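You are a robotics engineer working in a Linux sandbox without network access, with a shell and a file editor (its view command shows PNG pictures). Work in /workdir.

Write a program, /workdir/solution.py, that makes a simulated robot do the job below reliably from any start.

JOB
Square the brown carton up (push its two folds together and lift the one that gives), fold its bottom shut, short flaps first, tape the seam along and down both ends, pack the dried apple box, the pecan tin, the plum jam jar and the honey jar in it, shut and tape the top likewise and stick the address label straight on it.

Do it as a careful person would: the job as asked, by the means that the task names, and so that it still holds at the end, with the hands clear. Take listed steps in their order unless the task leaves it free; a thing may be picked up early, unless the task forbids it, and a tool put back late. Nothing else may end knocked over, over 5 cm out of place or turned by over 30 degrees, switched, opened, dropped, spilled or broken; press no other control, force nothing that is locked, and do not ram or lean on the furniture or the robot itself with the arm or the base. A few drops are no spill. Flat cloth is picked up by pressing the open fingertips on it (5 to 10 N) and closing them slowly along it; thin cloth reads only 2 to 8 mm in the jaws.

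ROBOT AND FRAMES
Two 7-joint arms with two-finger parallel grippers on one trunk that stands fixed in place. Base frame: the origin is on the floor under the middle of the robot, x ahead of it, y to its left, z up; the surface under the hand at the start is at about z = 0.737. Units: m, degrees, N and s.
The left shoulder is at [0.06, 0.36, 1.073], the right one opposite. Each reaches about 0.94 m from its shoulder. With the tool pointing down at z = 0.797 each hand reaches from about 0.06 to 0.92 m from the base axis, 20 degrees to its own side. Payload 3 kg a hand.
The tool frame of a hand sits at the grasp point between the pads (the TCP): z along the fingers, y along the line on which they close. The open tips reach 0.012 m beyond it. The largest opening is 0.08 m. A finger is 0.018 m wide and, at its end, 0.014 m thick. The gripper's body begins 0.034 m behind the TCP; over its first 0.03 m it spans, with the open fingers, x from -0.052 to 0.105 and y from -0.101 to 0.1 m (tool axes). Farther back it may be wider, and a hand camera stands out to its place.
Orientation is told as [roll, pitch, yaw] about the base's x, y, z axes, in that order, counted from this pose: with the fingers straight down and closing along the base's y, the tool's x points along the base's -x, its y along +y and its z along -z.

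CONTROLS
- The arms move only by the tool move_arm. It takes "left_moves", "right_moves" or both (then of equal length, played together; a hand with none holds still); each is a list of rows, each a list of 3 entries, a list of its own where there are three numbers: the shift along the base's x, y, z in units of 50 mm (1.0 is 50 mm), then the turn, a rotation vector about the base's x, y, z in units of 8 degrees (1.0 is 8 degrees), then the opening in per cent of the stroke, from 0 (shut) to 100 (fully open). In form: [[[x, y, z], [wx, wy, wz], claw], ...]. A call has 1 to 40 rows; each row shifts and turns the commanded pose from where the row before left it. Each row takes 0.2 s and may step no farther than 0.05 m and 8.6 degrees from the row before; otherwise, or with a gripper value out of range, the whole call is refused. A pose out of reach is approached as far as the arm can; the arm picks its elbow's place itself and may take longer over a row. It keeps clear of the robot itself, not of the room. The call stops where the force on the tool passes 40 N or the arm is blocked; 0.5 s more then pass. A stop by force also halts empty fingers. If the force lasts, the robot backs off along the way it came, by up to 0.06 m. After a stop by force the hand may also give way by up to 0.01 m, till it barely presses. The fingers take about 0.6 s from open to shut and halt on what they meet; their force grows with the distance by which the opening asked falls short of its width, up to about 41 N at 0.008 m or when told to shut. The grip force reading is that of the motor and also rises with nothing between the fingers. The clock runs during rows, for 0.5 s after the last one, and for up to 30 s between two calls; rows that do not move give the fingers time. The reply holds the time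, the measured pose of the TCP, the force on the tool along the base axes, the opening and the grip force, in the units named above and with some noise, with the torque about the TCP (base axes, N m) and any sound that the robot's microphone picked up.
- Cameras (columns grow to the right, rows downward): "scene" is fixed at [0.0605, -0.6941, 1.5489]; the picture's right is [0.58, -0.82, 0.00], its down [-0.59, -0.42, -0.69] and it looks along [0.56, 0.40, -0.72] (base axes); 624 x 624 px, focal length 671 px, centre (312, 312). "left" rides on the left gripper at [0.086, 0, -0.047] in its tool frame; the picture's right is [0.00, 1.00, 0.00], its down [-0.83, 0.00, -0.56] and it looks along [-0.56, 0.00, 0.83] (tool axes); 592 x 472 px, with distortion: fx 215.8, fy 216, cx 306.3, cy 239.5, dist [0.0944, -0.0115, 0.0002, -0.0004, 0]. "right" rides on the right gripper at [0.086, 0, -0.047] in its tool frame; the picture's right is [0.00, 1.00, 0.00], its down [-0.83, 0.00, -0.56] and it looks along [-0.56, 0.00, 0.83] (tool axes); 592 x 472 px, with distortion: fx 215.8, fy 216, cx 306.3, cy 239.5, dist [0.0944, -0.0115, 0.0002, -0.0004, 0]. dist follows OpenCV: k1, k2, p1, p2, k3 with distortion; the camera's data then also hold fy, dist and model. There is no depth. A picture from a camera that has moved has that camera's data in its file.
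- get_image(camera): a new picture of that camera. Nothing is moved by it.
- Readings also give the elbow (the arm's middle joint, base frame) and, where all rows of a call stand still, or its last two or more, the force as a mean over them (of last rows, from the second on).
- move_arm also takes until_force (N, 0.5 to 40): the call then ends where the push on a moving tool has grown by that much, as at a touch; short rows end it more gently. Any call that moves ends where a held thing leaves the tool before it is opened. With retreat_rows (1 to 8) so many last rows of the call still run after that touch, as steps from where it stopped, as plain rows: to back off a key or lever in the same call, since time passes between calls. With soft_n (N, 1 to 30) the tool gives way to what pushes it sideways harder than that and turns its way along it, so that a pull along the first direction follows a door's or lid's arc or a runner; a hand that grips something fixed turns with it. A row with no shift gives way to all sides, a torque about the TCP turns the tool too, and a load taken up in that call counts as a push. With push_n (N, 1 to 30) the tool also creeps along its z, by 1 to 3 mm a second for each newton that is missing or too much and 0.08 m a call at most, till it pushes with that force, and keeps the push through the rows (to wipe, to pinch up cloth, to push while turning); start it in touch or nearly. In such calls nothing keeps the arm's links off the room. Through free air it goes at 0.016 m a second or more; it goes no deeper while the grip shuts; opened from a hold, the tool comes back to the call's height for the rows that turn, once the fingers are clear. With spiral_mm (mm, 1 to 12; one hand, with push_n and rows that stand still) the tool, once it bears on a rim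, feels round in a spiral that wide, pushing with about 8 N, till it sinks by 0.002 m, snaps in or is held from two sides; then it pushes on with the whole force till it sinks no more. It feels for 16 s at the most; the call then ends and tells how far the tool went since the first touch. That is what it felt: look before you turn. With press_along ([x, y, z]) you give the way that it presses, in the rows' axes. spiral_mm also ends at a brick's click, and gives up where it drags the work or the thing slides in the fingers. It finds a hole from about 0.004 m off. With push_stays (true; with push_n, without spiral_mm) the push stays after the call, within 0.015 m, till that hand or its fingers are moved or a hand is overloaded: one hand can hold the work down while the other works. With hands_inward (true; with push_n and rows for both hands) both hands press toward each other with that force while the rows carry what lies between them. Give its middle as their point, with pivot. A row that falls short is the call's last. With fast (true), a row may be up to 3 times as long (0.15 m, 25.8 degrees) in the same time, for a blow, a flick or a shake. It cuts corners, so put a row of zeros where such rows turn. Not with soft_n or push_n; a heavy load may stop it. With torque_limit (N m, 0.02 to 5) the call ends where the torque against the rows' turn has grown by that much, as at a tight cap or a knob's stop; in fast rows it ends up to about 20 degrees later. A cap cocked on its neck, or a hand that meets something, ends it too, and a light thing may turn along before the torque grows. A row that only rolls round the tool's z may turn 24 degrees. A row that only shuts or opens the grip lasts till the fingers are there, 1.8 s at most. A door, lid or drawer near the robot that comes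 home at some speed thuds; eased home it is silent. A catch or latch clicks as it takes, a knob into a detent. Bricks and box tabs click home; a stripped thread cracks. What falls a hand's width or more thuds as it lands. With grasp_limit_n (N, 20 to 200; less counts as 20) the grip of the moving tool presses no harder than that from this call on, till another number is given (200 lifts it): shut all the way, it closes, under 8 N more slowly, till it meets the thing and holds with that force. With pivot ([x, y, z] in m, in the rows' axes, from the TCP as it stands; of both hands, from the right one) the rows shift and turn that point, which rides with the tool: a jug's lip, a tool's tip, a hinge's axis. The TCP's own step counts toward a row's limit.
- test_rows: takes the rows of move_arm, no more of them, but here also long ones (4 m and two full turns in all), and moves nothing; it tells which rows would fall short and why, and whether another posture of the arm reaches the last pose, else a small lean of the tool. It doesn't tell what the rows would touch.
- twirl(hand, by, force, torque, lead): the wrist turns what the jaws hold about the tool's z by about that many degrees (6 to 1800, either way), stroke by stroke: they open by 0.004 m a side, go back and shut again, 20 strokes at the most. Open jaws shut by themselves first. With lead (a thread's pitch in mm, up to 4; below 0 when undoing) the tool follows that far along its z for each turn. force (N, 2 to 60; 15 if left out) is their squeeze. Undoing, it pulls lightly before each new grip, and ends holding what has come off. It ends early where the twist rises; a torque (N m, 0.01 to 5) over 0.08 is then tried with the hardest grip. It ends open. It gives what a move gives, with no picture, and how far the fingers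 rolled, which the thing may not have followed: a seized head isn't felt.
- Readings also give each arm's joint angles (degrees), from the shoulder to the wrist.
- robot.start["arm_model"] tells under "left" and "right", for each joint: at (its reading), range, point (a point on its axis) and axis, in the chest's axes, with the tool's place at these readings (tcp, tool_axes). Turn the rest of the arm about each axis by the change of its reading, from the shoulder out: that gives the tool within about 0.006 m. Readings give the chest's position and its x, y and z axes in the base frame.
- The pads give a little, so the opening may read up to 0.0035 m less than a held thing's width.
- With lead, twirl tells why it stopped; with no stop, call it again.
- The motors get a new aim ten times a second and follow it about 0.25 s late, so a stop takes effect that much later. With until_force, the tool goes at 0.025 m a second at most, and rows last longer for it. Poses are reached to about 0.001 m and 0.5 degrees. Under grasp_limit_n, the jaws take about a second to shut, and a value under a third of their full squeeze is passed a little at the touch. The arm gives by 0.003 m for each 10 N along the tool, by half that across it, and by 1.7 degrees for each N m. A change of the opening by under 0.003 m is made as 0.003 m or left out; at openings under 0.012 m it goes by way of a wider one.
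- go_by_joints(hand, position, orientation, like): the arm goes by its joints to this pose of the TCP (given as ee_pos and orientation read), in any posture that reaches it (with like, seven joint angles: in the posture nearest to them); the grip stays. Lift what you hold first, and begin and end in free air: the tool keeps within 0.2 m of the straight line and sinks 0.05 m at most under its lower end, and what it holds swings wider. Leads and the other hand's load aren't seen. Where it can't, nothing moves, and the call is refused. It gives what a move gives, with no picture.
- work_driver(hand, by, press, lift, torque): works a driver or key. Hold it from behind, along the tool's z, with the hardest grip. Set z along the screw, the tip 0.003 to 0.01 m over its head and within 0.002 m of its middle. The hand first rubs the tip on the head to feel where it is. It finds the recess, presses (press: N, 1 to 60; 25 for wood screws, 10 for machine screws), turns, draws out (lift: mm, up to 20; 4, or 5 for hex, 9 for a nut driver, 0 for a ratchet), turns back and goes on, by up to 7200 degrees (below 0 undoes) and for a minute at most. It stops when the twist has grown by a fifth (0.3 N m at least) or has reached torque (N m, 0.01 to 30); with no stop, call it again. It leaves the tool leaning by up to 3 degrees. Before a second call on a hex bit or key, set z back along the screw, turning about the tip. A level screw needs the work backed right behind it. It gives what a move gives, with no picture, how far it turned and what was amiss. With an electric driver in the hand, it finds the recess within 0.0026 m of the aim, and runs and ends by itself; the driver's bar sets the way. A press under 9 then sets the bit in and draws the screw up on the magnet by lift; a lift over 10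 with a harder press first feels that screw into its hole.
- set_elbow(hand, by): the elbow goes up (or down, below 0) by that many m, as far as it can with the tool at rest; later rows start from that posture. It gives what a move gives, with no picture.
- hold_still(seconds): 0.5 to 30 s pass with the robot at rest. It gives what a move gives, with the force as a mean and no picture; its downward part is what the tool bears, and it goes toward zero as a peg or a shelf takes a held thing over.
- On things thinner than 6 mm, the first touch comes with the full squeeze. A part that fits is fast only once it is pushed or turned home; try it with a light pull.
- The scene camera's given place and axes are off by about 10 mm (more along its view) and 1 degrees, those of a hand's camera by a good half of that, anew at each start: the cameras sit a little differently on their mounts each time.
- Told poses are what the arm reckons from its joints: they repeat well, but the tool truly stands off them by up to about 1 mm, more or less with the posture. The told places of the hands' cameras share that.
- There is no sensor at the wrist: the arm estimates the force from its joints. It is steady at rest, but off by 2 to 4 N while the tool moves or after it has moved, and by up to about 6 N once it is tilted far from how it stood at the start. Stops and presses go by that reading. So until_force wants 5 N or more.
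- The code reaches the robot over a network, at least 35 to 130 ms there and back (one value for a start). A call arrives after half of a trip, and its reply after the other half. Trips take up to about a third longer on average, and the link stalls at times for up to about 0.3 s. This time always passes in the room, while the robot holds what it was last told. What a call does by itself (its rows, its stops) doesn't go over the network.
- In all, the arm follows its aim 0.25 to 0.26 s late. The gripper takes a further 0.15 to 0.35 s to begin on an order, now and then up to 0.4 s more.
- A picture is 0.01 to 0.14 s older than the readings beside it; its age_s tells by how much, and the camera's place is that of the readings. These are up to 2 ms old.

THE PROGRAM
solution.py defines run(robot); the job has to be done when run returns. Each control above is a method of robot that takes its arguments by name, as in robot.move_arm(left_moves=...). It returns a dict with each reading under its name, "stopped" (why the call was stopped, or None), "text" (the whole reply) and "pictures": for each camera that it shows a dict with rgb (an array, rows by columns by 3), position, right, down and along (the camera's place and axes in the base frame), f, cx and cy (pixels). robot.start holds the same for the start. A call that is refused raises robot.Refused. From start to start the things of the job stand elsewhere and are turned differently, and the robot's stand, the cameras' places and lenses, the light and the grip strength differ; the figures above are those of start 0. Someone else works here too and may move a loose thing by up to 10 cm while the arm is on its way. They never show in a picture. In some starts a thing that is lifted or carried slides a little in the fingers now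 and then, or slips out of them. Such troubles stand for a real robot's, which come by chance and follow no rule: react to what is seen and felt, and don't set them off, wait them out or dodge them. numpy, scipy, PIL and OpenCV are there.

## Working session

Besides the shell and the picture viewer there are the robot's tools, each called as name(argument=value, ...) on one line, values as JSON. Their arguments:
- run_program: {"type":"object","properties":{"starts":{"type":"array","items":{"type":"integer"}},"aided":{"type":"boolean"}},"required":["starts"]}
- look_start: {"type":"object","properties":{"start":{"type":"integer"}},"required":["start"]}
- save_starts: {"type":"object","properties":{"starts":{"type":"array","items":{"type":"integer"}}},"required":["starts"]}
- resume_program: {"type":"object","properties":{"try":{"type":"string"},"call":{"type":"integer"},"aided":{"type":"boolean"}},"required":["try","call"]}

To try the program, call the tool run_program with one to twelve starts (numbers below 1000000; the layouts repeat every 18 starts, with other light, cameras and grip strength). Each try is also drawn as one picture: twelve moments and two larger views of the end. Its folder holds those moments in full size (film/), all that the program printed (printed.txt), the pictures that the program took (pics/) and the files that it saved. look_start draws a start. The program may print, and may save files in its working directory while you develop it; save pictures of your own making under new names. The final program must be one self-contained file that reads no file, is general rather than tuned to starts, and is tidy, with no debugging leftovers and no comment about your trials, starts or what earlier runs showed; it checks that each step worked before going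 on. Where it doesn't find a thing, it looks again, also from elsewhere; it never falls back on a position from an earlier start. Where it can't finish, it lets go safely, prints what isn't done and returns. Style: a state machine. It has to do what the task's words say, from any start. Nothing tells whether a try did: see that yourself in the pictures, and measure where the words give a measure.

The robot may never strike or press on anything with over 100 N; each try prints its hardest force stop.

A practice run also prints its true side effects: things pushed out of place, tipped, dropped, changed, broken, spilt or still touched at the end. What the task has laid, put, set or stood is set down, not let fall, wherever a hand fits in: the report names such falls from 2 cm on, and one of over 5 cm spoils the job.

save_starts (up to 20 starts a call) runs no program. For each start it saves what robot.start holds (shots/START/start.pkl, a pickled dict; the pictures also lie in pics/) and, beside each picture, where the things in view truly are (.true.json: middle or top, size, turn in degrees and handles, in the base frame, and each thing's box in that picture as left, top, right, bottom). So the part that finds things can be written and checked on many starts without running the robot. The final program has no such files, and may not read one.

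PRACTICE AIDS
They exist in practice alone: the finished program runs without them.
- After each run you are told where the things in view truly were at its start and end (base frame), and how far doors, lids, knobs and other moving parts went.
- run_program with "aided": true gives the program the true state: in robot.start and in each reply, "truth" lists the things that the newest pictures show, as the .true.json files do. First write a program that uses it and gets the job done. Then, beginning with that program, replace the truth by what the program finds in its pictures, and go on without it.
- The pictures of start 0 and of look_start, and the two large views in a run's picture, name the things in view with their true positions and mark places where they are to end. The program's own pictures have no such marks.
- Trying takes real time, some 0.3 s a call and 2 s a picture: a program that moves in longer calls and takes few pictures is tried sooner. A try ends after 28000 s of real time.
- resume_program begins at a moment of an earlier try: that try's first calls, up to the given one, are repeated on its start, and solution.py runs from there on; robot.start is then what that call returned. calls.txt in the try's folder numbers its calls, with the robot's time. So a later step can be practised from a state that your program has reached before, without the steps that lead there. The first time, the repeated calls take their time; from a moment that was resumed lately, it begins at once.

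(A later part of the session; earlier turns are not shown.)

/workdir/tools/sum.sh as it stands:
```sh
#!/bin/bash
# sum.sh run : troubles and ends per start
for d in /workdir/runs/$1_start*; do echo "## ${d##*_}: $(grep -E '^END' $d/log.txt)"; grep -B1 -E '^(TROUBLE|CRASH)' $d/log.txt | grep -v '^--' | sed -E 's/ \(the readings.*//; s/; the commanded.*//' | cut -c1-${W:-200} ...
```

run_program(starts=[1072,1040,1063,1007,1014,1017,1070,1003,1023,1012], aided=true)

```text
start 1072: the program ran to its end; ended at 1114 s after 560 calls; force stops 0; side effects: none; picture: runs/068_start1072/film.png
truly, at the start (base frame, m): brown carton middle [0.584, -0.123, 0.734], turned -82.0 degrees; dried apple box middle [0.407, 0.28, 0.749], turned 69.0 degrees; brown carton inside top [0.54, -0.13, 0.821], turned -82.0 degrees; pecan tin middle [0.498, 0.174, 0.747], turned 19.0 degrees; plum jam jar middle [0.558, 0.079, 0.761], turned -99.0 degrees; honey jar middle [0.379, 0.094, 0.761], turned -7.0 degrees; address label middle [0.611, 0.208, 0.807], turned -98.0 degrees; label feeder middle [0.637, 0.205, 0.77], turned -98.0 degrees; brown carton back bottom flap middle [0.516, -0.305, 0.744], turned to 0.0 degrees (shut 90.0, open 0.0); brown carton front bottom flap middle [0.491, -0.137, 0.734], turned to 0.0 degrees (shut 90.0, open 0.0); brown carton left bottom flap middle [0.49, -0.102, 0.741], turned to 0.0 degrees (shut 90.0, open 0.0); brown carton right bottom flap middle [0.525, -0.339, 0.737], turned to -0.0 degrees (shut 90.0, open 0.0); brown carton back wall middle [0.609, -0.291, 0.744], turned to 178.0 degrees (shut 90.0, open 0.0); brown carton left wall middle [0.579, -0.088, 0.741], turned to 2.0 degrees (shut 90.0, open 0.0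); brown carton right wall middle [0.614, -0.326, 0.737], turned to 2.0 degrees (shut 90.0, open 0.0); brown carton back top flap middle [0.702, -0.278, 0.744], turned to 0.0 degrees (shut 90.0, open 0.0)
truly, at the end (base frame, m): brown carton middle [0.572, -0.306, 0.784], turned -170.0 degrees; address label middle [0.546, -0.179, 0.837], turned -80.0 degrees; strainer hopper middle [0.572, 0.61, 0.768], turned -85.0 degrees
truly, parts that move: brown carton back bottom flap turns from 90 (shut) to 0 (open) degrees: 0 at the start, 0 to 90.3 on the way, 90 at the end; brown carton front bottom flap turns from 90 (shut) to 0 (open) degrees: 0 at the start, -0.2 to 90.3 on the way, 90 at the end; brown carton left bottom flap turns from 90 (shut) to 0 (open) degrees: 0 at the start, 0 to 145.9 on the way, 89.7 at the end; brown carton right bottom flap turns from 90 (shut) to 0 (open) degrees: -0 at the start, -0 to 145.1 on the way, 89.7 at the end; brown carton back wall turns from 90 (shut) to 0 (open) degrees: 178 at the start, 45 to 178 on the way, 92.2 at the end; brown carton left wall turns from 90 (shut) to 0 (open) degrees: 2 at the start, 2 to 135 on the way, 87.8 at the end; brown carton right wall turns from 90 (shut) to 0 (open) degrees: 2 at the start, 2 to 135 on the way, 87.8 at the end; brown carton back top flap turns from 90 (shut) to 0 (open) degrees: 0 at the start, -5.5 to 90.3 on the way, 90.2 at the end
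The carton is packed, taped and labelled.

start 1040: the program ran to its end; ended at 465 s after 224 calls; force stops 1, the hardest at 40 N; side effects: pp gun is still touched; picture: runs/068_start1040/film.png
truly, at the start (base frame, m): brown carton middle [0.48, -0.347, 0.737], turned -83.0 degrees; dried apple box middle [0.462, 0.089, 0.753], turned -113.0 degrees; brown carton inside top [0.436, -0.353, 0.824], turned -83.0 degrees; pecan tin middle [0.577, -0.002, 0.751], turned 118.0 degrees; plum jam jar middle [0.489, -0.14, 0.764], turned -73.0 degrees; honey jar middle [0.435, -0.057, 0.764], turned -179.0 degrees; address label middle [0.701, -0.041, 0.811], turned -99.0 degrees; brown carton back wall middle [0.5, -0.516, 0.747], turned to 178.0 degrees (shut 90.0, open 0.0); brown carton back bottom flap middle [0.407, -0.527, 0.747], turned to 0.0 degrees (shut 90.0, open 0.0); brown carton front bottom flap middle [0.387, -0.358, 0.737], turned to 0.0 degrees (shut 90.0, open 0.0); brown carton back top flap middle [0.594, -0.504, 0.747], turned to 0.0 degrees (shut 90.0, open 0.0); brown carton left bottom flap middle [0.386, -0.323, 0.744], turned to 0.0 degrees (shut 90.0, open 0.0); brown carton left wall middle [0.476, -0.312, 0.744], turned to 2.0 degrees (shut 90.0, open 0.0); brown carton front top flap middle [0.573, -0.336, 0.737], turned to 0.0 degrees (shut 90.0, open 0.0); brown carton left top flap middle [0.565, -0.301, 0.744], turned to 0.0 degrees (shut 90.0, open 0.0); red tape gun middle [0.586, -0.704, 0.765], turned -1.0 degrees
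truly, at the end (base frame, m): brown carton middle [0.463, -0.493, 0.872], turned -5.0 degrees; dried apple box middle [0.462, 0.089, 0.753], turned -113.0 degrees; brown carton inside top [0.471, -0.407, 0.917], turned -5.0 degrees; pecan tin middle [0.577, -0.002, 0.751], turned 118.0 degrees; plum jam jar middle [0.642, 0.096, 0.764], turned -65.0 degrees; honey jar middle [0.742, 0.117, 0.764], turned -179.0 degrees; address label middle [0.701, -0.041, 0.811], turned -99.0 degrees; red tape gun middle [0.343, -0.38, 1.144], turned 52.0 degrees; brown carton back bottom flap middle [0.481, -0.364, 0.923], turned to 90.3 degrees (shut 90.0, open 0.0); brown carton back wall middle [0.485, -0.321, 0.872], turned to 92.2 degrees (shut 90.0, open 0.0); brown carton right bottom flap middle [0.552, -0.413, 0.919], turned to 90.0 degrees (shut 90.0, open 0.0); brown carton left bottom flap middle [0.395, -0.401, 0.919], turned to 90.0 degrees (shut 90.0, open 0.0); brown carton front bottom flap middle [0.467, -0.45, 0.923], turned to 90.2 degrees (shut 90.0, open 0.0); brown carton left wall middle [0.353, -0.396, 0.872], turned to 87.8 degrees (shut 90.0, open 0.0); brown carton right wall middle [0.595, -0.418, 0.872], turned to 87.8 degrees (shut 90.0, open 0.0); brown carton back top flap middle [0.485, -0.322, 0.778], turned to 1.6 degrees (shut 90.0, open 0.0)
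truly, parts that move: brown carton back wall turns from 90 (shut) to 0 (open) degrees: 178 at the start, 45 to 178 on the way, 92.2 at the end; brown carton back bottom flap turns from 90 (shut) to 0 (open) degrees: 0 at the start, 0 to 90.3 on the way, 90.3 at the end; brown carton front bottom flap turns from 90 (shut) to 0 (open) degrees: 0 at the start, -0.1 to 90.3 on the way, 90.2 at the end; brown carton back top flap turns from 90 (shut) to 0 (open) degrees: 0 at the start, -0.1 to 1.6 on the way, 1.6 at the end; brown carton left bottom flap turns from 90 (shut) to 0 (open) degrees: 0 at the start, 0 to 146.7 on the way, 90 at the end; brown carton left wall turns from 90 (shut) to 0 (open) degrees: 2 at the start, 2 to 135 on the way, 87.8 at the end; brown carton front top flap turns from 90 (shut) to 0 (open) degrees: 0 at the start, 0 to 1 on the way, 1 at the end; brown carton left top flap turns from 90 (shut) to 0 (open) degrees: 0 at the start, 0 to 0 on the way, 0 at the end
Trying to square the carton up: stopped in row 7 (right hand): the force on the tool passed its limit at 40 N (the readings are from after the stop); the commanded pose is now the measured one
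Trying to turn it for taping: the left hand did not get where it was sent

start 1063: the program ran to its end; ended at 1168 s after 595 calls; force stops 0; side effects: none; picture: runs/068_start1063/film.png
truly, at the start (base frame, m): brown carton middle [0.588, -0.268, 0.74], turned -81.0 degrees; dried apple box middle [0.553, 0.027, 0.755], turned -87.0 degrees; brown carton inside top [0.544, -0.275, 0.827], turned -81.0 degrees; pecan tin middle [0.668, 0.029, 0.753], turned -162.0 degrees; plum jam jar middle [0.579, -0.08, 0.767], turned 87.0 degrees; honey jar middle [0.465, -0.135, 0.767], turned -51.0 degrees; address label middle [0.849, -0.068, 0.813], turned -77.0 degrees; brown carton back bottom flap middle [0.521, -0.45, 0.75], turned to 0.0 degrees (shut 90.0, open 0.0); brown carton front bottom flap middle [0.495, -0.282, 0.74], turned to 0.0 degrees (shut 90.0, open 0.0); brown carton left bottom flap middle [0.493, -0.247, 0.747], turned to 0.0 degrees (shut 90.0, open 0.0); brown carton back wall middle [0.614, -0.436, 0.75], turned to 178.0 degrees (shut 90.0, open 0.0); brown carton left wall middle [0.582, -0.233, 0.747], turned to 2.0 degrees (shut 90.0, open 0.0); brown carton back top flap middle [0.706, -0.422, 0.75], turned to 0.0 degrees (shut 90.0, open 0.0); brown carton front top flap middle [0.68, -0.254, 0.74], turned to 0.0 degrees (shut 90.0, open 0.0); brown carton left top flap middle [0.671, -0.22, 0.747], turned to 0.0 degrees (shut 90.0, open 0.0); label feeder middle [0.874, -0.062, 0.776], turned -77.0 degrees
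truly, at the end (base frame, m): brown carton middle [0.604, -0.372, 0.791], turned 175.0 degrees; address label middle [0.616, -0.243, 0.843], turned -94.0 degrees
truly, parts that move: brown carton back bottom flap turns from 90 (shut) to 0 (open) degrees: 0 at the start, 0 to 90.3 on the way, 90 at the end; brown carton front bottom flap turns from 90 (shut) to 0 (open) degrees: 0 at the start, 0 to 90.3 on the way, 90 at the end; brown carton left bottom flap turns from 90 (shut) to 0 (open) degrees: 0 at the start, 0 to 146.9 on the way, 89.7 at the end; brown carton back wall turns from 90 (shut) to 0 (open) degrees: 178 at the start, 45 to 178 on the way, 92.2 at the end; brown carton left wall turns from 90 (shut) to 0 (open) degrees: 2 at the start, 2 to 135 on the way, 87.8 at the end; brown carton back top flap turns from 90 (shut) to 0 (open) degrees: 0 at the start, -5.9 to 90.3 on the way, 90.2 at the end; brown carton front top flap turns from 90 (shut) to 0 (open) degrees: 0 at the start, -84.6 to 90.3 on the way, 90.2 at the end; brown carton left top flap turns from 90 (shut) to 0 (open) degrees: 0 at the start, -1.3 to 131.9 on the way, 90 at the end
Trying to pack the goods: stopped in row 17 (right hand): the held thing left the tool; the commanded pose is now the measured one
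The carton is packed, taped and labelled.

start 1007: the program ran to its end; ended at 1075 s after 542 calls; force stops 0; side effects: none; picture: runs/068_start1007/film.png
truly, at the start (base frame, m): brown carton middle [0.495, -0.173, 0.74], turned -94.0 degrees; dried apple box middle [0.4, 0.125, 0.755], turned -91.0 degrees; brown carton inside top [0.451, -0.17, 0.826], turned -94.0 degrees; pecan tin middle [0.503, 0.151, 0.753], turned -2.0 degrees; plum jam jar middle [0.503, 0.234, 0.766], turned -37.0 degrees; honey jar middle [0.397, 0.006, 0.766], turned 71.0 degrees; address label middle [0.616, 0.051, 0.813], turned -90.0 degrees; brown carton back top flap middle [0.578, -0.349, 0.75], turned to 0.0 degrees (shut 90.0, open 0.0); brown carton back wall middle [0.484, -0.342, 0.75], turned to 178.0 degrees (shut 90.0, open 0.0); brown carton front top flap middle [0.589, -0.179, 0.74], turned to 0.0 degrees (shut 90.0, open 0.0); brown carton left top flap middle [0.587, -0.144, 0.747], turned to 0.0 degrees (shut 90.0, open 0.0); brown carton right top flap middle [0.571, -0.383, 0.743], turned to -0.0 degrees (shut 90.0, open 0.0); brown carton left wall middle [0.497, -0.138, 0.747], turned to 2.0 degrees (shut 90.0, open 0.0); brown carton right wall middle [0.482, -0.378, 0.743], turned to 2.0 degrees (shut 90.0, open 0.0); brown carton back bottom flap middle [0.39, -0.336, 0.75], turned to 0.0 degrees (shut 90.0, open 0.0); label feeder middle [0.642, 0.05, 0.775], turned -90.0 degrees
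truly, at the end (base frame, m): brown carton middle [0.533, -0.336, 0.79], turned -171.0 degrees; address label middle [0.517, -0.207, 0.843], turned -81.0 degrees; red tape gun middle [0.549, -0.615, 0.767], turned 22.0 degrees; strainer hopper middle [0.613, 0.565, 0.774], turned -91.0 degrees
truly, parts that move: brown carton back top flap turns from 90 (shut) to 0 (open) degrees: 0 at the start, -5.7 to 90.3 on the way, 90.2 at the end; brown carton back wall turns from 90 (shut) to 0 (open) degrees: 178 at the start, 45 to 178 on the way, 92.3 at the end; brown carton front top flap turns from 90 (shut) to 0 (open) degrees: 0 at the start, -86 to 90.3 on the way, 90.2 at the end; brown carton left top flap turns from 90 (shut) to 0 (open) degrees: 0 at the start, -0.4 to 131.4 on the way, 90 at the end; brown carton right top flap turns from 90 (shut) to 0 (open) degrees: -0 at the start, -0 to 132 on the way, 90 at the end; brown carton left wall turns from 90 (shut) to 0 (open) degrees: 2 at the start, 2 to 135 on the way, 87.7 at the end; brown carton right wall turns from 90 (shut) to 0 (open) degrees: 2 at the start, 2 to 135 on the way, 87.7 at the end; brown carton back bottom flap turns from 90 (shut) to 0 (open) degrees: 0 at the start, 0 to 90.3 on the way, 90 at the end
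The carton is packed, taped and labelled.

start 1014: the program ran to its end; ended at 517 s after 247 calls; force stops 0; side effects: pp jam is still touched; picture: runs/068_start1014/film.png
truly, at the start (base frame, m): brown carton middle [0.454, -0.181, 0.732], turned -70.0 degrees; dried apple box middle [0.344, 0.191, 0.747], turned -89.0 degrees; brown carton inside top [0.412, -0.197, 0.819], turned -70.0 degrees; pecan tin middle [0.448, 0.237, 0.745], turned -69.0 degrees; plum jam jar middle [0.493, 0.058, 0.759], turned -89.0 degrees; honey jar middle [0.394, 0.026, 0.759], turned -93.0 degrees; address label middle [0.597, 0.122, 0.805], turned -79.0 degrees; label feeder middle [0.623, 0.127, 0.768], turned -79.0 degrees; brown carton back wall middle [0.513, -0.341, 0.742], turned to 178.0 degrees (shut 90.0, open 0.0); brown carton back top flap middle [0.601, -0.308, 0.742], turned to 0.0 degrees (shut 90.0, open 0.0); brown carton back bottom flap middle [0.425, -0.373, 0.742], turned to 0.0 degrees (shut 90.0, open 0.0); red tape gun middle [0.602, -0.577, 0.759], turned 22.0 degrees; brown carton front top flap middle [0.542, -0.149, 0.732], turned to 0.0 degrees (shut 90.0, open 0.0); brown carton left wall middle [0.442, -0.148, 0.739], turned to 2.0 degrees (shut 90.0, open 0.0); brown carton left top flap middle [0.526, -0.117, 0.739], turned to 0.0 degrees (shut 90.0, open 0.0); brown carton front bottom flap middle [0.366, -0.214, 0.732], turned to 0.0 degrees (shut 90.0, open 0.0)
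truly, at the end (base frame, m): brown carton middle [0.518, -0.397, 0.867], turned 5.0 degrees; dried apple box middle [0.344, 0.191, 0.747], turned -89.0 degrees; brown carton inside top [0.51, -0.311, 0.911], turned 5.0 degrees; pecan tin middle [0.448, 0.237, 0.745], turned -69.0 degrees; plum jam jar middle [0.5, 0.062, 0.761], turned -84.0 degrees; honey jar middle [0.639, -0.041, 0.759], turned 178.0 degrees; address label middle [0.597, 0.122, 0.805], turned -79.0 degrees; brown carton back wall middle [0.509, -0.224, 0.867], turned to 92.2 degrees (shut 90.0, open 0.0); brown carton back bottom flap middle [0.513, -0.267, 0.917], turned to 90.3 degrees (shut 90.0, open 0.0); brown carton front bottom flap middle [0.514, -0.354, 0.917], turned to 90.3 degrees (shut 90.0, open 0.0); brown carton front top flap middle [0.518, -0.397, 0.773], turned to 0.9 degrees (shut 90.0, open 0.0); brown carton back top flap middle [0.509, -0.225, 0.773], turned to 1.6 degrees (shut 90.0, open 0.0); brown carton right bottom flap middle [0.592, -0.302, 0.914], turned to 90.0 degrees (shut 90.0, open 0.0); brown carton left bottom flap middle [0.435, -0.319, 0.914], turned to 90.0 degrees (shut 90.0, open 0.0); brown carton right wall middle [0.635, -0.3, 0.867], turned to 87.8 degrees (shut 90.0, open 0.0); brown carton left wall middle [0.392, -0.321, 0.867], turned to 87.8 degrees (shut 90.0, open 0.0)
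truly, parts that move: brown carton back wall turns from 90 (shut) to 0 (open) degrees: 178 at the start, 45 to 178 on the way, 92.2 at the end; brown carton back top flap turns from 90 (shut) to 0 (open) degrees: 0 at the start, -0.6 to 1.7 on the way, 1.6 at the end; brown carton back bottom flap turns from 90 (shut) to 0 (open) degrees: 0 at the start, 0 to 90.3 on the way, 90.3 at the end; brown carton front top flap turns from 90 (shut) to 0 (open) degrees: 0 at the start, 0 to 2.9 on the way, 0.9 at the end; brown carton left wall turns from 90 (shut) to 0 (open) degrees: 2 at the start, 2 to 135 on the way, 87.8 at the end; brown carton left top flap turns from 90 (shut) to 0 (open) degrees: 0 at the start, 0 to 0 on the way, 0 at the end; brown carton front bottom flap turns from 90 (shut) to 0 (open) degrees: 0 at the start, 0 to 90.3 on the way, 90.3 at the end; brown carton left bottom flap turns from 90 (shut) to 0 (open) degrees: 0 at the start, 0 to 146.6 on the way, 90 at the end
Trying to turn it upright: stopped in row 4 (left hand): the arm was blocked (hand on something outside); the commanded pose is now the measured one
Backing off: stopped in row 2 (left hand): the arm was blocked; the commanded pose is now the measured one
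Trying to turn it upright: stopped in row 4 (left hand): the arm was blocked (hand on something outside); the commanded pose is now the measured one

start 1017: the program ran to its end; ended at 408 s after 187 calls; force stops 0; side effects: none; picture: runs/068_start1017/film.png
truly, at the start (base frame, m): brown carton middle [0.592, -0.286, 0.747], turned -94.0 degrees; dried apple box middle [0.54, 0.137, 0.762], turned -176.0 degrees; brown carton inside top [0.548, -0.282, 0.833], turned -94.0 degrees; pecan tin middle [0.601, 0.01, 0.76], turned 22.0 degrees; plum jam jar middle [0.474, -0.06, 0.773], turned -155.0 degrees; honey jar middle [0.611, -0.112, 0.773], turned -3.0 degrees; address label middle [0.721, 0.022, 0.82], turned -77.0 degrees; label feeder middle [0.746, 0.028, 0.782], turned -77.0 degrees; brown carton left bottom flap middle [0.505, -0.244, 0.754], turned to 0.0 degrees (shut 90.0, open 0.0); brown carton front bottom flap middle [0.499, -0.279, 0.747], turned to 0.0 degrees (shut 90.0, open 0.0); brown carton left wall middle [0.595, -0.251, 0.754], turned to 2.0 degrees (shut 90.0, open 0.0); brown carton back bottom flap middle [0.487, -0.448, 0.757], turned to 0.0 degrees (shut 90.0, open 0.0); strainer hopper middle [0.724, 0.448, 0.781], turned -95.0 degrees; brown carton back wall middle [0.58, -0.455, 0.757], turned to 178.0 degrees (shut 90.0, open 0.0); brown carton right bottom flap middle [0.488, -0.484, 0.75], turned to -0.0 degrees (shut 90.0, open 0.0); brown carton left top flap middle [0.685, -0.257, 0.754], turned to 0.0 degrees (shut 90.0, open 0.0)
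truly, at the end (base frame, m): brown carton middle [0.511, -0.251, 0.747], turned -100.0 degrees; dried apple box middle [0.681, -0.559, 0.792], turned 94.0 degrees; brown carton inside top [0.467, -0.243, 0.833], turned -100.0 degrees; pecan tin middle [0.701, -0.56, 0.76], turned -23.0 degrees; plum jam jar middle [0.482, 0.056, 0.773], turned -155.0 degrees; honey jar middle [0.661, 0.14, 0.773], turned -48.0 degrees; address label middle [0.721, 0.022, 0.82], turned -77.0 degrees; red tape gun middle [0.527, -0.686, 0.774], turned 8.0 degrees; brown carton right bottom flap middle [0.386, -0.437, 0.75], turned to -0.0 degrees (shut 90.0, open 0.0); brown carton right wall middle [0.474, -0.453, 0.75], turned to 2.0 degrees (shut 90.0, open 0.0); brown carton back bottom flap middle [0.388, -0.401, 0.757], turned to 0.0 degrees (shut 90.0, open 0.0); brown carton back wall middle [0.48, -0.418, 0.757], turned to 178.0 degrees (shut 90.0, open 0.0); brown carton right top flap middle [0.563, -0.469, 0.75], turned to -0.0 degrees (shut 90.0, open 0.0); brown carton back top flap middle [0.573, -0.435, 0.757], turned to 0.0 degrees (shut 90.0, open 0.0); label feeder middle [0.746, 0.028, 0.782], turned -77.0 degrees
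truly, parts that move: brown carton left bottom flap turns from 90 (shut) to 0 (open) degrees: 0 at the start, 0 to 0 on the way, 0 at the end; brown carton front bottom flap turns from 90 (shut) to 0 (open) degrees: 0 at the start, 0 to 0 on the way, 0 at the end; brown carton left wall turns from 90 (shut) to 0 (open) degrees: 2 at the start, 2 to 2 on the way, 2 at the end; brown carton back bottom flap turns from 90 (shut) to 0 (open) degrees: 0 at the start, 0 to 0 on the way, 0 at the end; brown carton back wall turns from 90 (shut) to 0 (open) degrees: 178 at the start, 178 to 178 on the way, 178 at the end; brown carton right bottom flap turns from 90 (shut) to 0 (open) degrees: -0 at the start, -0 to -0 on the way, -0 at the end; brown carton left top flap turns from 90 (shut) to 0 (open) degrees: 0 at the start, 0 to 0 on the way, 0 at the end; brown carton right wall turns from 90 (shut) to 0 (open) degrees: 2 at the start, 2 to 2 on the way, 2 at the end
Trying to make room for the carton: the pecan tin is nowhere to be seen
Trying to make room for the carton: the pecan tin is nowhere to be seen

start 1070: the program ran to its end; ended at 1152 s after 592 calls; force stops 1, the hardest at 40 N; side effects: none; picture: runs/068_start1070/film.png
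truly, at the start (base frame, m): brown carton middle [0.581, -0.105, 0.747], turned -85.0 degrees; dried apple box middle [0.516, 0.069, 0.762], turned -172.0 degrees; brown carton inside top [0.536, -0.11, 0.834], turned -85.0 degrees; pecan tin middle [0.562, 0.171, 0.76], turned -90.0 degrees; plum jam jar middle [0.567, 0.27, 0.774], turned -176.0 degrees; honey jar middle [0.41, 0.239, 0.774], turned 2.0 degrees; address label middle [0.645, 0.167, 0.82], turned -85.0 degrees; label feeder middle [0.671, 0.169, 0.783], turned -85.0 degrees; brown carton back bottom flap middle [0.504, -0.283, 0.757], turned to 0.0 degrees (shut 90.0, open 0.0); brown carton back wall middle [0.597, -0.274, 0.757], turned to 178.0 degrees (shut 90.0, open 0.0); brown carton front bottom flap middle [0.487, -0.114, 0.747], turned to 0.0 degrees (shut 90.0, open 0.0); brown carton left bottom flap middle [0.488, -0.079, 0.754], turned to 0.0 degrees (shut 90.0, open 0.0); brown carton left wall middle [0.578, -0.07, 0.754], turned to 2.0 degrees (shut 90.0, open 0.0); brown carton back top flap middle [0.69, -0.266, 0.757], turned to 0.0 degrees (shut 90.0, open 0.0); brown carton front top flap middle [0.674, -0.096, 0.747], turned to 0.0 degrees (shut 90.0, open 0.0); brown carton left top flap middle [0.667, -0.062, 0.754], turned to 0.0 degrees (shut 90.0, open 0.0)
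truly, at the end (base frame, m): brown carton middle [0.563, -0.213, 0.797], turned -167.0 degrees; address label middle [0.534, -0.086, 0.85], turned -77.0 degrees; red tape gun middle [0.63, -0.519, 0.774], turned 15.0 degrees
truly, parts that move: brown carton back bottom flap turns from 90 (shut) to 0 (open) degrees: 0 at the start, 0 to 90.3 on the way, 90 at the end; brown carton back wall turns from 90 (shut) to 0 (open) degrees: 178 at the start, 45 to 178 on the way, 92.2 at the end; brown carton front bottom flap turns from 90 (shut) to 0 (open) degrees: 0 at the start, 0 to 90.3 on the way, 90 at the end; brown carton left bottom flap turns from 90 (shut) to 0 (open) degrees: 0 at the start, 0 to 148.1 on the way, 89.7 at the end; brown carton left wall turns from 90 (shut) to 0 (open) degrees: 2 at the start, 2 to 135 on the way, 87.8 at the end; brown carton back top flap turns from 90 (shut) to 0 (open) degrees: 0 at the start, -5.3 to 90.3 on the way, 90.2 at the end; brown carton front top flap turns from 90 (shut) to 0 (open) degrees: 0 at the start, -85.9 to 90.3 on the way, 90.2 at the end; brown carton left top flap turns from 90 (shut) to 0 (open) degrees: 0 at the start, -0.4 to 132.4 on the way, 90 at the end
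Trying to square the carton up: stopped in row 4 (right hand): the force on the tool passed its limit at 40 N (the readings are from after the stop); the commanded pose is now the measured one
The carton is packed, taped and labelled.

start 1003: the program ran to its end; ended at 1154 s after 578 calls; force stops 0; side effects: none; picture: runs/068_start1003/film.png
truly, at the start (base frame, m): brown carton middle [0.572, -0.183, 0.738], turned -86.0 degrees; dried apple box middle [0.519, 0.202, 0.753], turned 134.0 degrees; brown carton inside top [0.528, -0.186, 0.825], turned -86.0 degrees; pecan tin middle [0.635, 0.152, 0.751], turned 81.0 degrees; plum jam jar middle [0.611, 0.031, 0.765], turned 94.0 degrees; honey jar middle [0.524, 0.056, 0.765], turned -103.0 degrees; address label middle [0.77, 0.129, 0.811], turned -104.0 degrees; brown carton left bottom flap middle [0.48, -0.154, 0.745], turned to 0.0 degrees (shut 90.0, open 0.0); brown carton front bottom flap middle [0.479, -0.189, 0.738], turned to 0.0 degrees (shut 90.0, open 0.0); brown carton left wall middle [0.57, -0.148, 0.745], turned to 2.0 degrees (shut 90.0, open 0.0); brown carton back bottom flap middle [0.491, -0.359, 0.748], turned to 0.0 degrees (shut 90.0, open 0.0); brown carton left top flap middle [0.66, -0.141, 0.745], turned to 0.0 degrees (shut 90.0, open 0.0); brown carton back wall middle [0.584, -0.352, 0.748], turned to 178.0 degrees (shut 90.0, open 0.0); brown carton front top flap middle [0.666, -0.176, 0.738], turned to 0.0 degrees (shut 90.0, open 0.0); brown carton right bottom flap middle [0.497, -0.394, 0.741], turned to -0.0 degrees (shut 90.0, open 0.0); brown carton right wall middle [0.587, -0.387, 0.741], turned to 2.0 degrees (shut 90.0, open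 0.0)
truly, at the end (base frame, m): brown carton middle [0.582, -0.393, 0.789], turned -180.0 degrees; address label middle [0.588, -0.266, 0.841], turned -91.0 degrees; brown carton front top flap middle [0.581, -0.35, 0.839], turned to 90.2 degrees (shut 90.0, open 0.0); brown carton right top flap middle [0.5, -0.306, 0.835], turned to 90.0 degrees (shut 90.0, open 0.0)
truly, parts that move: brown carton left bottom flap turns from 90 (shut) to 0 (open) degrees: 0 at the start, 0 to 146.5 on the way, 89.7 at the end; brown carton front bottom flap turns from 90 (shut) to 0 (open) degrees: 0 at the start, -0.2 to 90.3 on the way, 90 at the end; brown carton left wall turns from 90 (shut) to 0 (open) degrees: 2 at the start, 2 to 135 on the way, 88.2 at the end; brown carton back bottom flap turns from 90 (shut) to 0 (open) degrees: 0 at the start, 0 to 90.3 on the way, 90 at the end; brown carton left top flap turns from 90 (shut) to 0 (open) degrees: 0 at the start, -1.1 to 131 on the way, 90 at the end; brown carton back wall turns from 90 (shut) to 0 (open) degrees: 178 at the start, 45 to 178 on the way, 91.8 at the end; brown carton front top flap turns from 90 (shut) to 0 (open) degrees: 0 at the start, -85.6 to 90.3 on the way, 90.2 at the end; brown carton right bottom flap turns from 90 (shut) to 0 (open) degrees: -0 at the start, -0 to 144.4 on the way, 89.7 at the end
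Trying to make room for the carton: stopped in row 4 (left hand): the held thing left the tool; the commanded pose is now the measured one
The carton is packed, taped and labelled.

start 1023: the program ran to its end; ended at 840 s after 426 calls; force stops 0; side effects: none; picture: runs/068_start1023/film.png
truly, at the start (base frame, m): brown carton middle [0.733, -0.28, 0.742], turned -114.0 degrees; dried apple box middle [0.571, 0.111, 0.757], turned -20.0 degrees; brown carton inside top [0.692, -0.261, 0.828], turned -114.0 degrees; pecan tin middle [0.714, 0.053, 0.755], turned -134.0 degrees; plum jam jar middle [0.881, -0.159, 0.768], turned -37.0 degrees; honey jar middle [0.576, -0.004, 0.768], turned -103.0 degrees; address label middle [0.837, 0.005, 0.815], turned -79.0 degrees; brown carton back bottom flap middle [0.577, -0.396, 0.752], turned to 0.0 degrees (shut 90.0, open 0.0); brown carton right bottom flap middle [0.566, -0.429, 0.745], turned to -0.0 degrees (shut 90.0, open 0.0); brown carton front bottom flap middle [0.647, -0.241, 0.742], turned to 0.0 degrees (shut 90.0, open 0.0); brown carton left bottom flap middle [0.665, -0.21, 0.749], turned to 0.0 degrees (shut 90.0, open 0.0); brown carton back wall middle [0.662, -0.434, 0.752], turned to 178.0 degrees (shut 90.0, open 0.0); brown carton right wall middle [0.648, -0.467, 0.745], turned to 2.0 degrees (shut 90.0, open 0.0); brown carton left wall middle [0.747, -0.248, 0.749], turned to 2.0 degrees (shut 90.0, open 0.0); brown carton back top flap middle [0.748, -0.473, 0.752], turned to 0.0 degrees (shut 90.0, open 0.0); label feeder middle [0.862, 0.01, 0.777], turned -79.0 degrees
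truly, at the end (base frame, m): brown carton middle [0.622, -0.329, 0.792], turned 174.0 degrees; dried apple box middle [0.535, -0.254, 0.764], turned -96.0 degrees; brown carton inside top [0.632, -0.243, 0.748], turned 174.0 degrees; pecan tin middle [0.719, -0.275, 0.762], turned 86.0 degrees; plum jam jar middle [0.9, -0.42, 0.768], turned -82.0 degrees; honey jar middle [0.761, 0.178, 0.768], turned -103.0 degrees; address label middle [0.837, 0.005, 0.815], turned -79.0 degrees; brown carton left top flap middle [0.751, -0.256, 0.882], turned to -1.5 degrees (shut 90.0, open 0.0); brown carton back top flap middle [0.635, -0.156, 0.886], turned to -0.1 degrees (shut 90.0, open 0.0); brown carton front top flap middle [0.618, -0.361, 0.871], turned to -49.2 degrees (shut 90.0, open 0.0); brown carton left wall middle [0.75, -0.255, 0.792], turned to 87.9 degrees (shut 90.0, open 0.0); brown carton back wall middle [0.635, -0.156, 0.792], turned to 92.1 degrees (shut 90.0, open 0.0); brown carton right top flap middle [0.507, -0.229, 0.882], turned to -0.1 degrees (shut 90.0, open 0.0); brown carton left bottom flap middle [0.707, -0.252, 0.746], turned to 89.9 degrees (shut 90.0, open 0.0); brown carton back bottom flap middle [0.63, -0.199, 0.742], turned to 90.2 degrees (shut 90.0, open 0.0); brown carton front bottom flap middle [0.627, -0.286, 0.742], turned to 90.2 degrees (shut 90.0, open 0.0)
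truly, parts that move: brown carton back bottom flap turns from 90 (shut) to 0 (open) degrees: 0 at the start, 0 to 90.3 on the way, 90.2 at the end; brown carton right bottom flap turns from 90 (shut) to 0 (open) degrees: -0 at the start, -0 to 145.7 on the way, 89.9 at the end; brown carton front bottom flap turns from 90 (shut) to 0 (open) degrees: 0 at the start, -0.2 to 90.3 on the way, 90.2 at the end; brown carton left bottom flap turns from 90 (shut) to 0 (open) degrees: 0 at the start, -0.1 to 145.6 on the way, 89.9 at the end; brown carton back wall turns from 90 (shut) to 0 (open) degrees: 178 at the start, 45 to 178 on the way, 92.1 at the end; brown carton right wall turns from 90 (shut) to 0 (open) degrees: 2 at the start, 2 to 135 on the way, 87.9 at the end; brown carton left wall turns from 90 (shut) to 0 (open) degrees: 2 at the start, 2 to 135 on the way, 87.9 at the end; brown carton back top flap turns from 90 (shut) to 0 (open) degrees: 0 at the start, -5.6 to 2.1 on the way, -0.1 at the end
Trying to pack the goods: the right hand cannot take the pecan tin where it is
Trying to pack the goods: the left hand did not get where it was sent

start 1012: the program ran to its end; ended at 1170 s after 611 calls; force stops 0; side effects: none; picture: runs/068_start1012/film.png
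truly, at the start (base frame, m): brown carton middle [0.693, -0.065, 0.738], turned -73.0 degrees; dried apple box middle [0.564, 0.147, 0.754], turned -101.0 degrees; brown carton inside top [0.651, -0.078, 0.825], turned -73.0 degrees; pecan tin middle [0.559, 0.279, 0.752], turned -96.0 degrees; plum jam jar middle [0.5, 0.03, 0.765], turned -50.0 degrees; honey jar middle [0.708, 0.142, 0.765], turned 117.0 degrees; address label middle [0.712, 0.281, 0.812], turned -99.0 degrees; label feeder middle [0.737, 0.276, 0.774], turned -99.0 degrees; brown carton back bottom flap middle [0.653, -0.255, 0.748], turned to 0.0 degrees (shut 90.0, open 0.0); brown carton front bottom flap middle [0.604, -0.092, 0.738], turned to 0.0 degrees (shut 90.0, open 0.0); brown carton left bottom flap middle [0.597, -0.058, 0.745], turned to 0.0 degrees (shut 90.0, open 0.0); brown carton back wall middle [0.743, -0.228, 0.748], turned to 178.0 degrees (shut 90.0, open 0.0); brown carton right bottom flap middle [0.667, -0.287, 0.741], turned to -0.0 degrees (shut 90.0, open 0.0); brown carton left wall middle [0.683, -0.031, 0.745], turned to 2.0 degrees (shut 90.0, open 0.0); brown carton right wall middle [0.753, -0.261, 0.741], turned to 2.0 degrees (shut 90.0, open 0.0); brown carton back top flap middle [0.833, -0.2, 0.748], turned to 0.0 degrees (shut 90.0, open 0.0)
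truly, at the end (base frame, m): brown carton middle [0.618, -0.278, 0.789], turned 168.0 degrees; address label middle [0.654, -0.153, 0.842], turned -102.0 degrees
truly, parts that move: brown carton back bottom flap turns from 90 (shut) to 0 (open) degrees: 0 at the start, 0 to 90.3 on the way, 90 at the end; brown carton front bottom flap turns from 90 (shut) to 0 (open) degrees: 0 at the start, -0.1 to 90.3 on the way, 90 at the end; brown carton left bottom flap turns from 90 (shut) to 0 (open) degrees: 0 at the start, -0.1 to 145.5 on the way, 89.7 at the end; brown carton back wall turns from 90 (shut) to 0 (open) degrees: 178 at the start, 45 to 178 on the way, 92.3 at the end; brown carton right bottom flap turns from 90 (shut) to 0 (open) degrees: -0 at the start, -0 to 145.1 on the way, 89.7 at the end; brown carton left wall turns from 90 (shut) to 0 (open) degrees: 2 at the start, 2 to 135 on the way, 87.7 at the end; brown carton right wall turns from 90 (shut) to 0 (open) degrees: 2 at the start, 2 to 135 on the way, 87.7 at the end; brown carton back top flap turns from 90 (shut) to 0 (open) degrees: 0 at the start, -5.3 to 90.3 on the way, 90.2 at the end
The carton is packed, taped and labelled.
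```

```bash
cd /workdir
W=260 tools/sum.sh 068 | grep -v '^TROUBLE.*left the tool'; grep -h -E "held gun|  tape |  label " runs/068_start*/log.txt | sed -E 's/, dtype=float32//g; s/array//g' | cut -c1-90 | sort | awk 'NR%2==0'
```

```text
## start1003: END press_label t1154 real1357
#39 take L 523,58,813 F-1,-0,-0 w40 lw2 c572,-183,738 y-86 t0 !! stopped in row 4 (left hand): the held thing left the tool
## start1007: END press_label t1074 real1303
## start1012: END press_label t1170 real1388
## start1014: END flip t517 real558
    joints -9,88,58,96,-87,-20,-4 6,44,-40,113,70,114,-164
TROUBLE flip stopped in row 4 (left hand): the arm was blocked (hand on something outside)
    joints -9,87,58,98,-81,-22,-10 6,43,-38,113,69,113,-164
TROUBLE flip stopped in row 4 (left hand): the arm was blocked (hand on something outside)
    joints -8,87,57,97,-84,-22,-7 5,44,-38,113,69,113,-164
TROUBLE flip stopped in row 4 (left hand): the arm was blocked (hand on something outside)
## start1017: END lay_out t408 real329
   see pecan tin 0.796,-0.127,89.160 trust 0.49 shape0 err 95,433 -67.8
TROUBLE lay_out the pecan tin is nowhere to be seen
   see pecan tin 0.795,-0.127,87.791 trust 0.47 shape0 err 94,433 -69.2
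TROUBLE lay_out the pecan tin is nowhere to be seen
   see pecan tin 0.795,-0.126,89.329 trust 0.48 shape0 err 94,434 -67.7
TROUBLE lay_out the pecan tin is nowhere to be seen
## start1023: END pack t840 real912
   see pecan tin 0.735,0.114,3.247 trust 0.77 shape0 err 0,-1 2.2
TROUBLE pack the right hand cannot take the pecan tin where it is
    joints 38,71,15,27,-15,62,3
TROUBLE pack the left hand did not get where it was sent
    joints 39,68,12,31,-12,60,3
TROUBLE pack the left hand did not get where it was sent
## start1040: END tape_bottom t465 real493
    joints 6,69,47,98,-53,3,-17
TROUBLE square stopped in row 7 (right hand): the force on the tool passed its limit at 40 N
    joints 16,45,77,72,-45,91,29
TROUBLE turn the left hand did not get where it was sent
#224 lift L 479,-336,1007 F1,0,-1 w80 e12 lw87 c463,-493,872 y-5 t90 
TROUBLE tape_bottom the tape gun has caught on the carton
## start1063: END press_label t1168 real1385
#292 >approach R 613,-92,982 F1,1,0 w37 e214 lw87 c609,-365,791 y176 t90 !! heard: thud stopped in row 17 (right hand): the held thing left the tool
## start1070: END press_label t1152 real1370
    joints -0,46,34,124,-36,6,-28
TROUBLE square stopped in row 4 (right hand): the force on the tool passed its limit at 40 N
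## start1072: END press_label t1114 real1347
   held gun [ 1.5  2.5 -0.3] 0.62 true [-0.5 -0.  -1.4]
   held gun [-0.3  2.6 -0.3] 0.54 true [ 0.6 -0.4 -0.4]
   held gun [-2.1  3.6  0.4] 0.59 true [ 2.4 -0.3 -1.3]
   held gun [-2.6  2.8  1.1] 0.48 true [ 2.  -0.1  2.2]
   held gun [-3.5  1.3  0.2] 0.60 true [ 3.2 -0.4  0.4]
   held gun [-3.6  2.4  0.9] 0.65 true [3.3 0.3 0.4]
   held gun [1.1 1.4 0.8] 0.63 true [-1.3 -0.2  0.3]
   label [  0.1  45.4 105. ] -0.3 trust 1.00 [-0.8  1.6  0.1]
   label [  0.6  45.4 105. ] -0.2 trust 1.00 [-0.4  1.8  0.2]
   label [  2.1  41.6 105. ] -0.7 trust 1.00 [-1.8  0.3  0.1]
   label [  2.9  41.8 105. ] -0.7 trust 1.00 [-0.9 -0.2 -0.1]
   label [  3.4  41.9 105. ] -0.7 trust 1.00 [-0.5  0.  -0.1]
   label [  5.8  44.  105. ] -0.3 trust 1.00 [-0.8  0.9 -0.3]
   label [ -1.8  43.  105. ] -0.1 trust 1.00 [ 0.1 -0.1  0.1]
   label [ -2.1  42.6 105. ] -0.0 trust 1.00 [-0.  -0.5  0.2]
   label [ -2.3  42.3 105. ] 0.2 trust 1.00 [-1.4  0.8 -0.2]
   tape [ 91.5 101.5 103.4 107.1] [([168. , 177.7]), ([47.8, 67.2])]
   tape [130.3 130.4 130.7 131.7] [([205.7, 234.4]), ([21.1, 24.4])]
   tape [39.8 40.9 42.2 42.2] [([59.3, 61.6]), ([26.2, 28.2])]
   tape [52.3 55.7 58.  58.8] [([67.2, 69.9]), ([40.8, 44.6])]
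   tape [59.3 60.  60.1 60.7] [([74.4, 80.1]), ([34.6, 38.1])]
   tape [60.6 63.8 64.9 65.8] [([93.7, 98. ]), ([44.9, 50.4])]
   tape [66.3 66.8 68.6 68.7] [([97.4, 99.8]), ([40.6, 44. ])]
```

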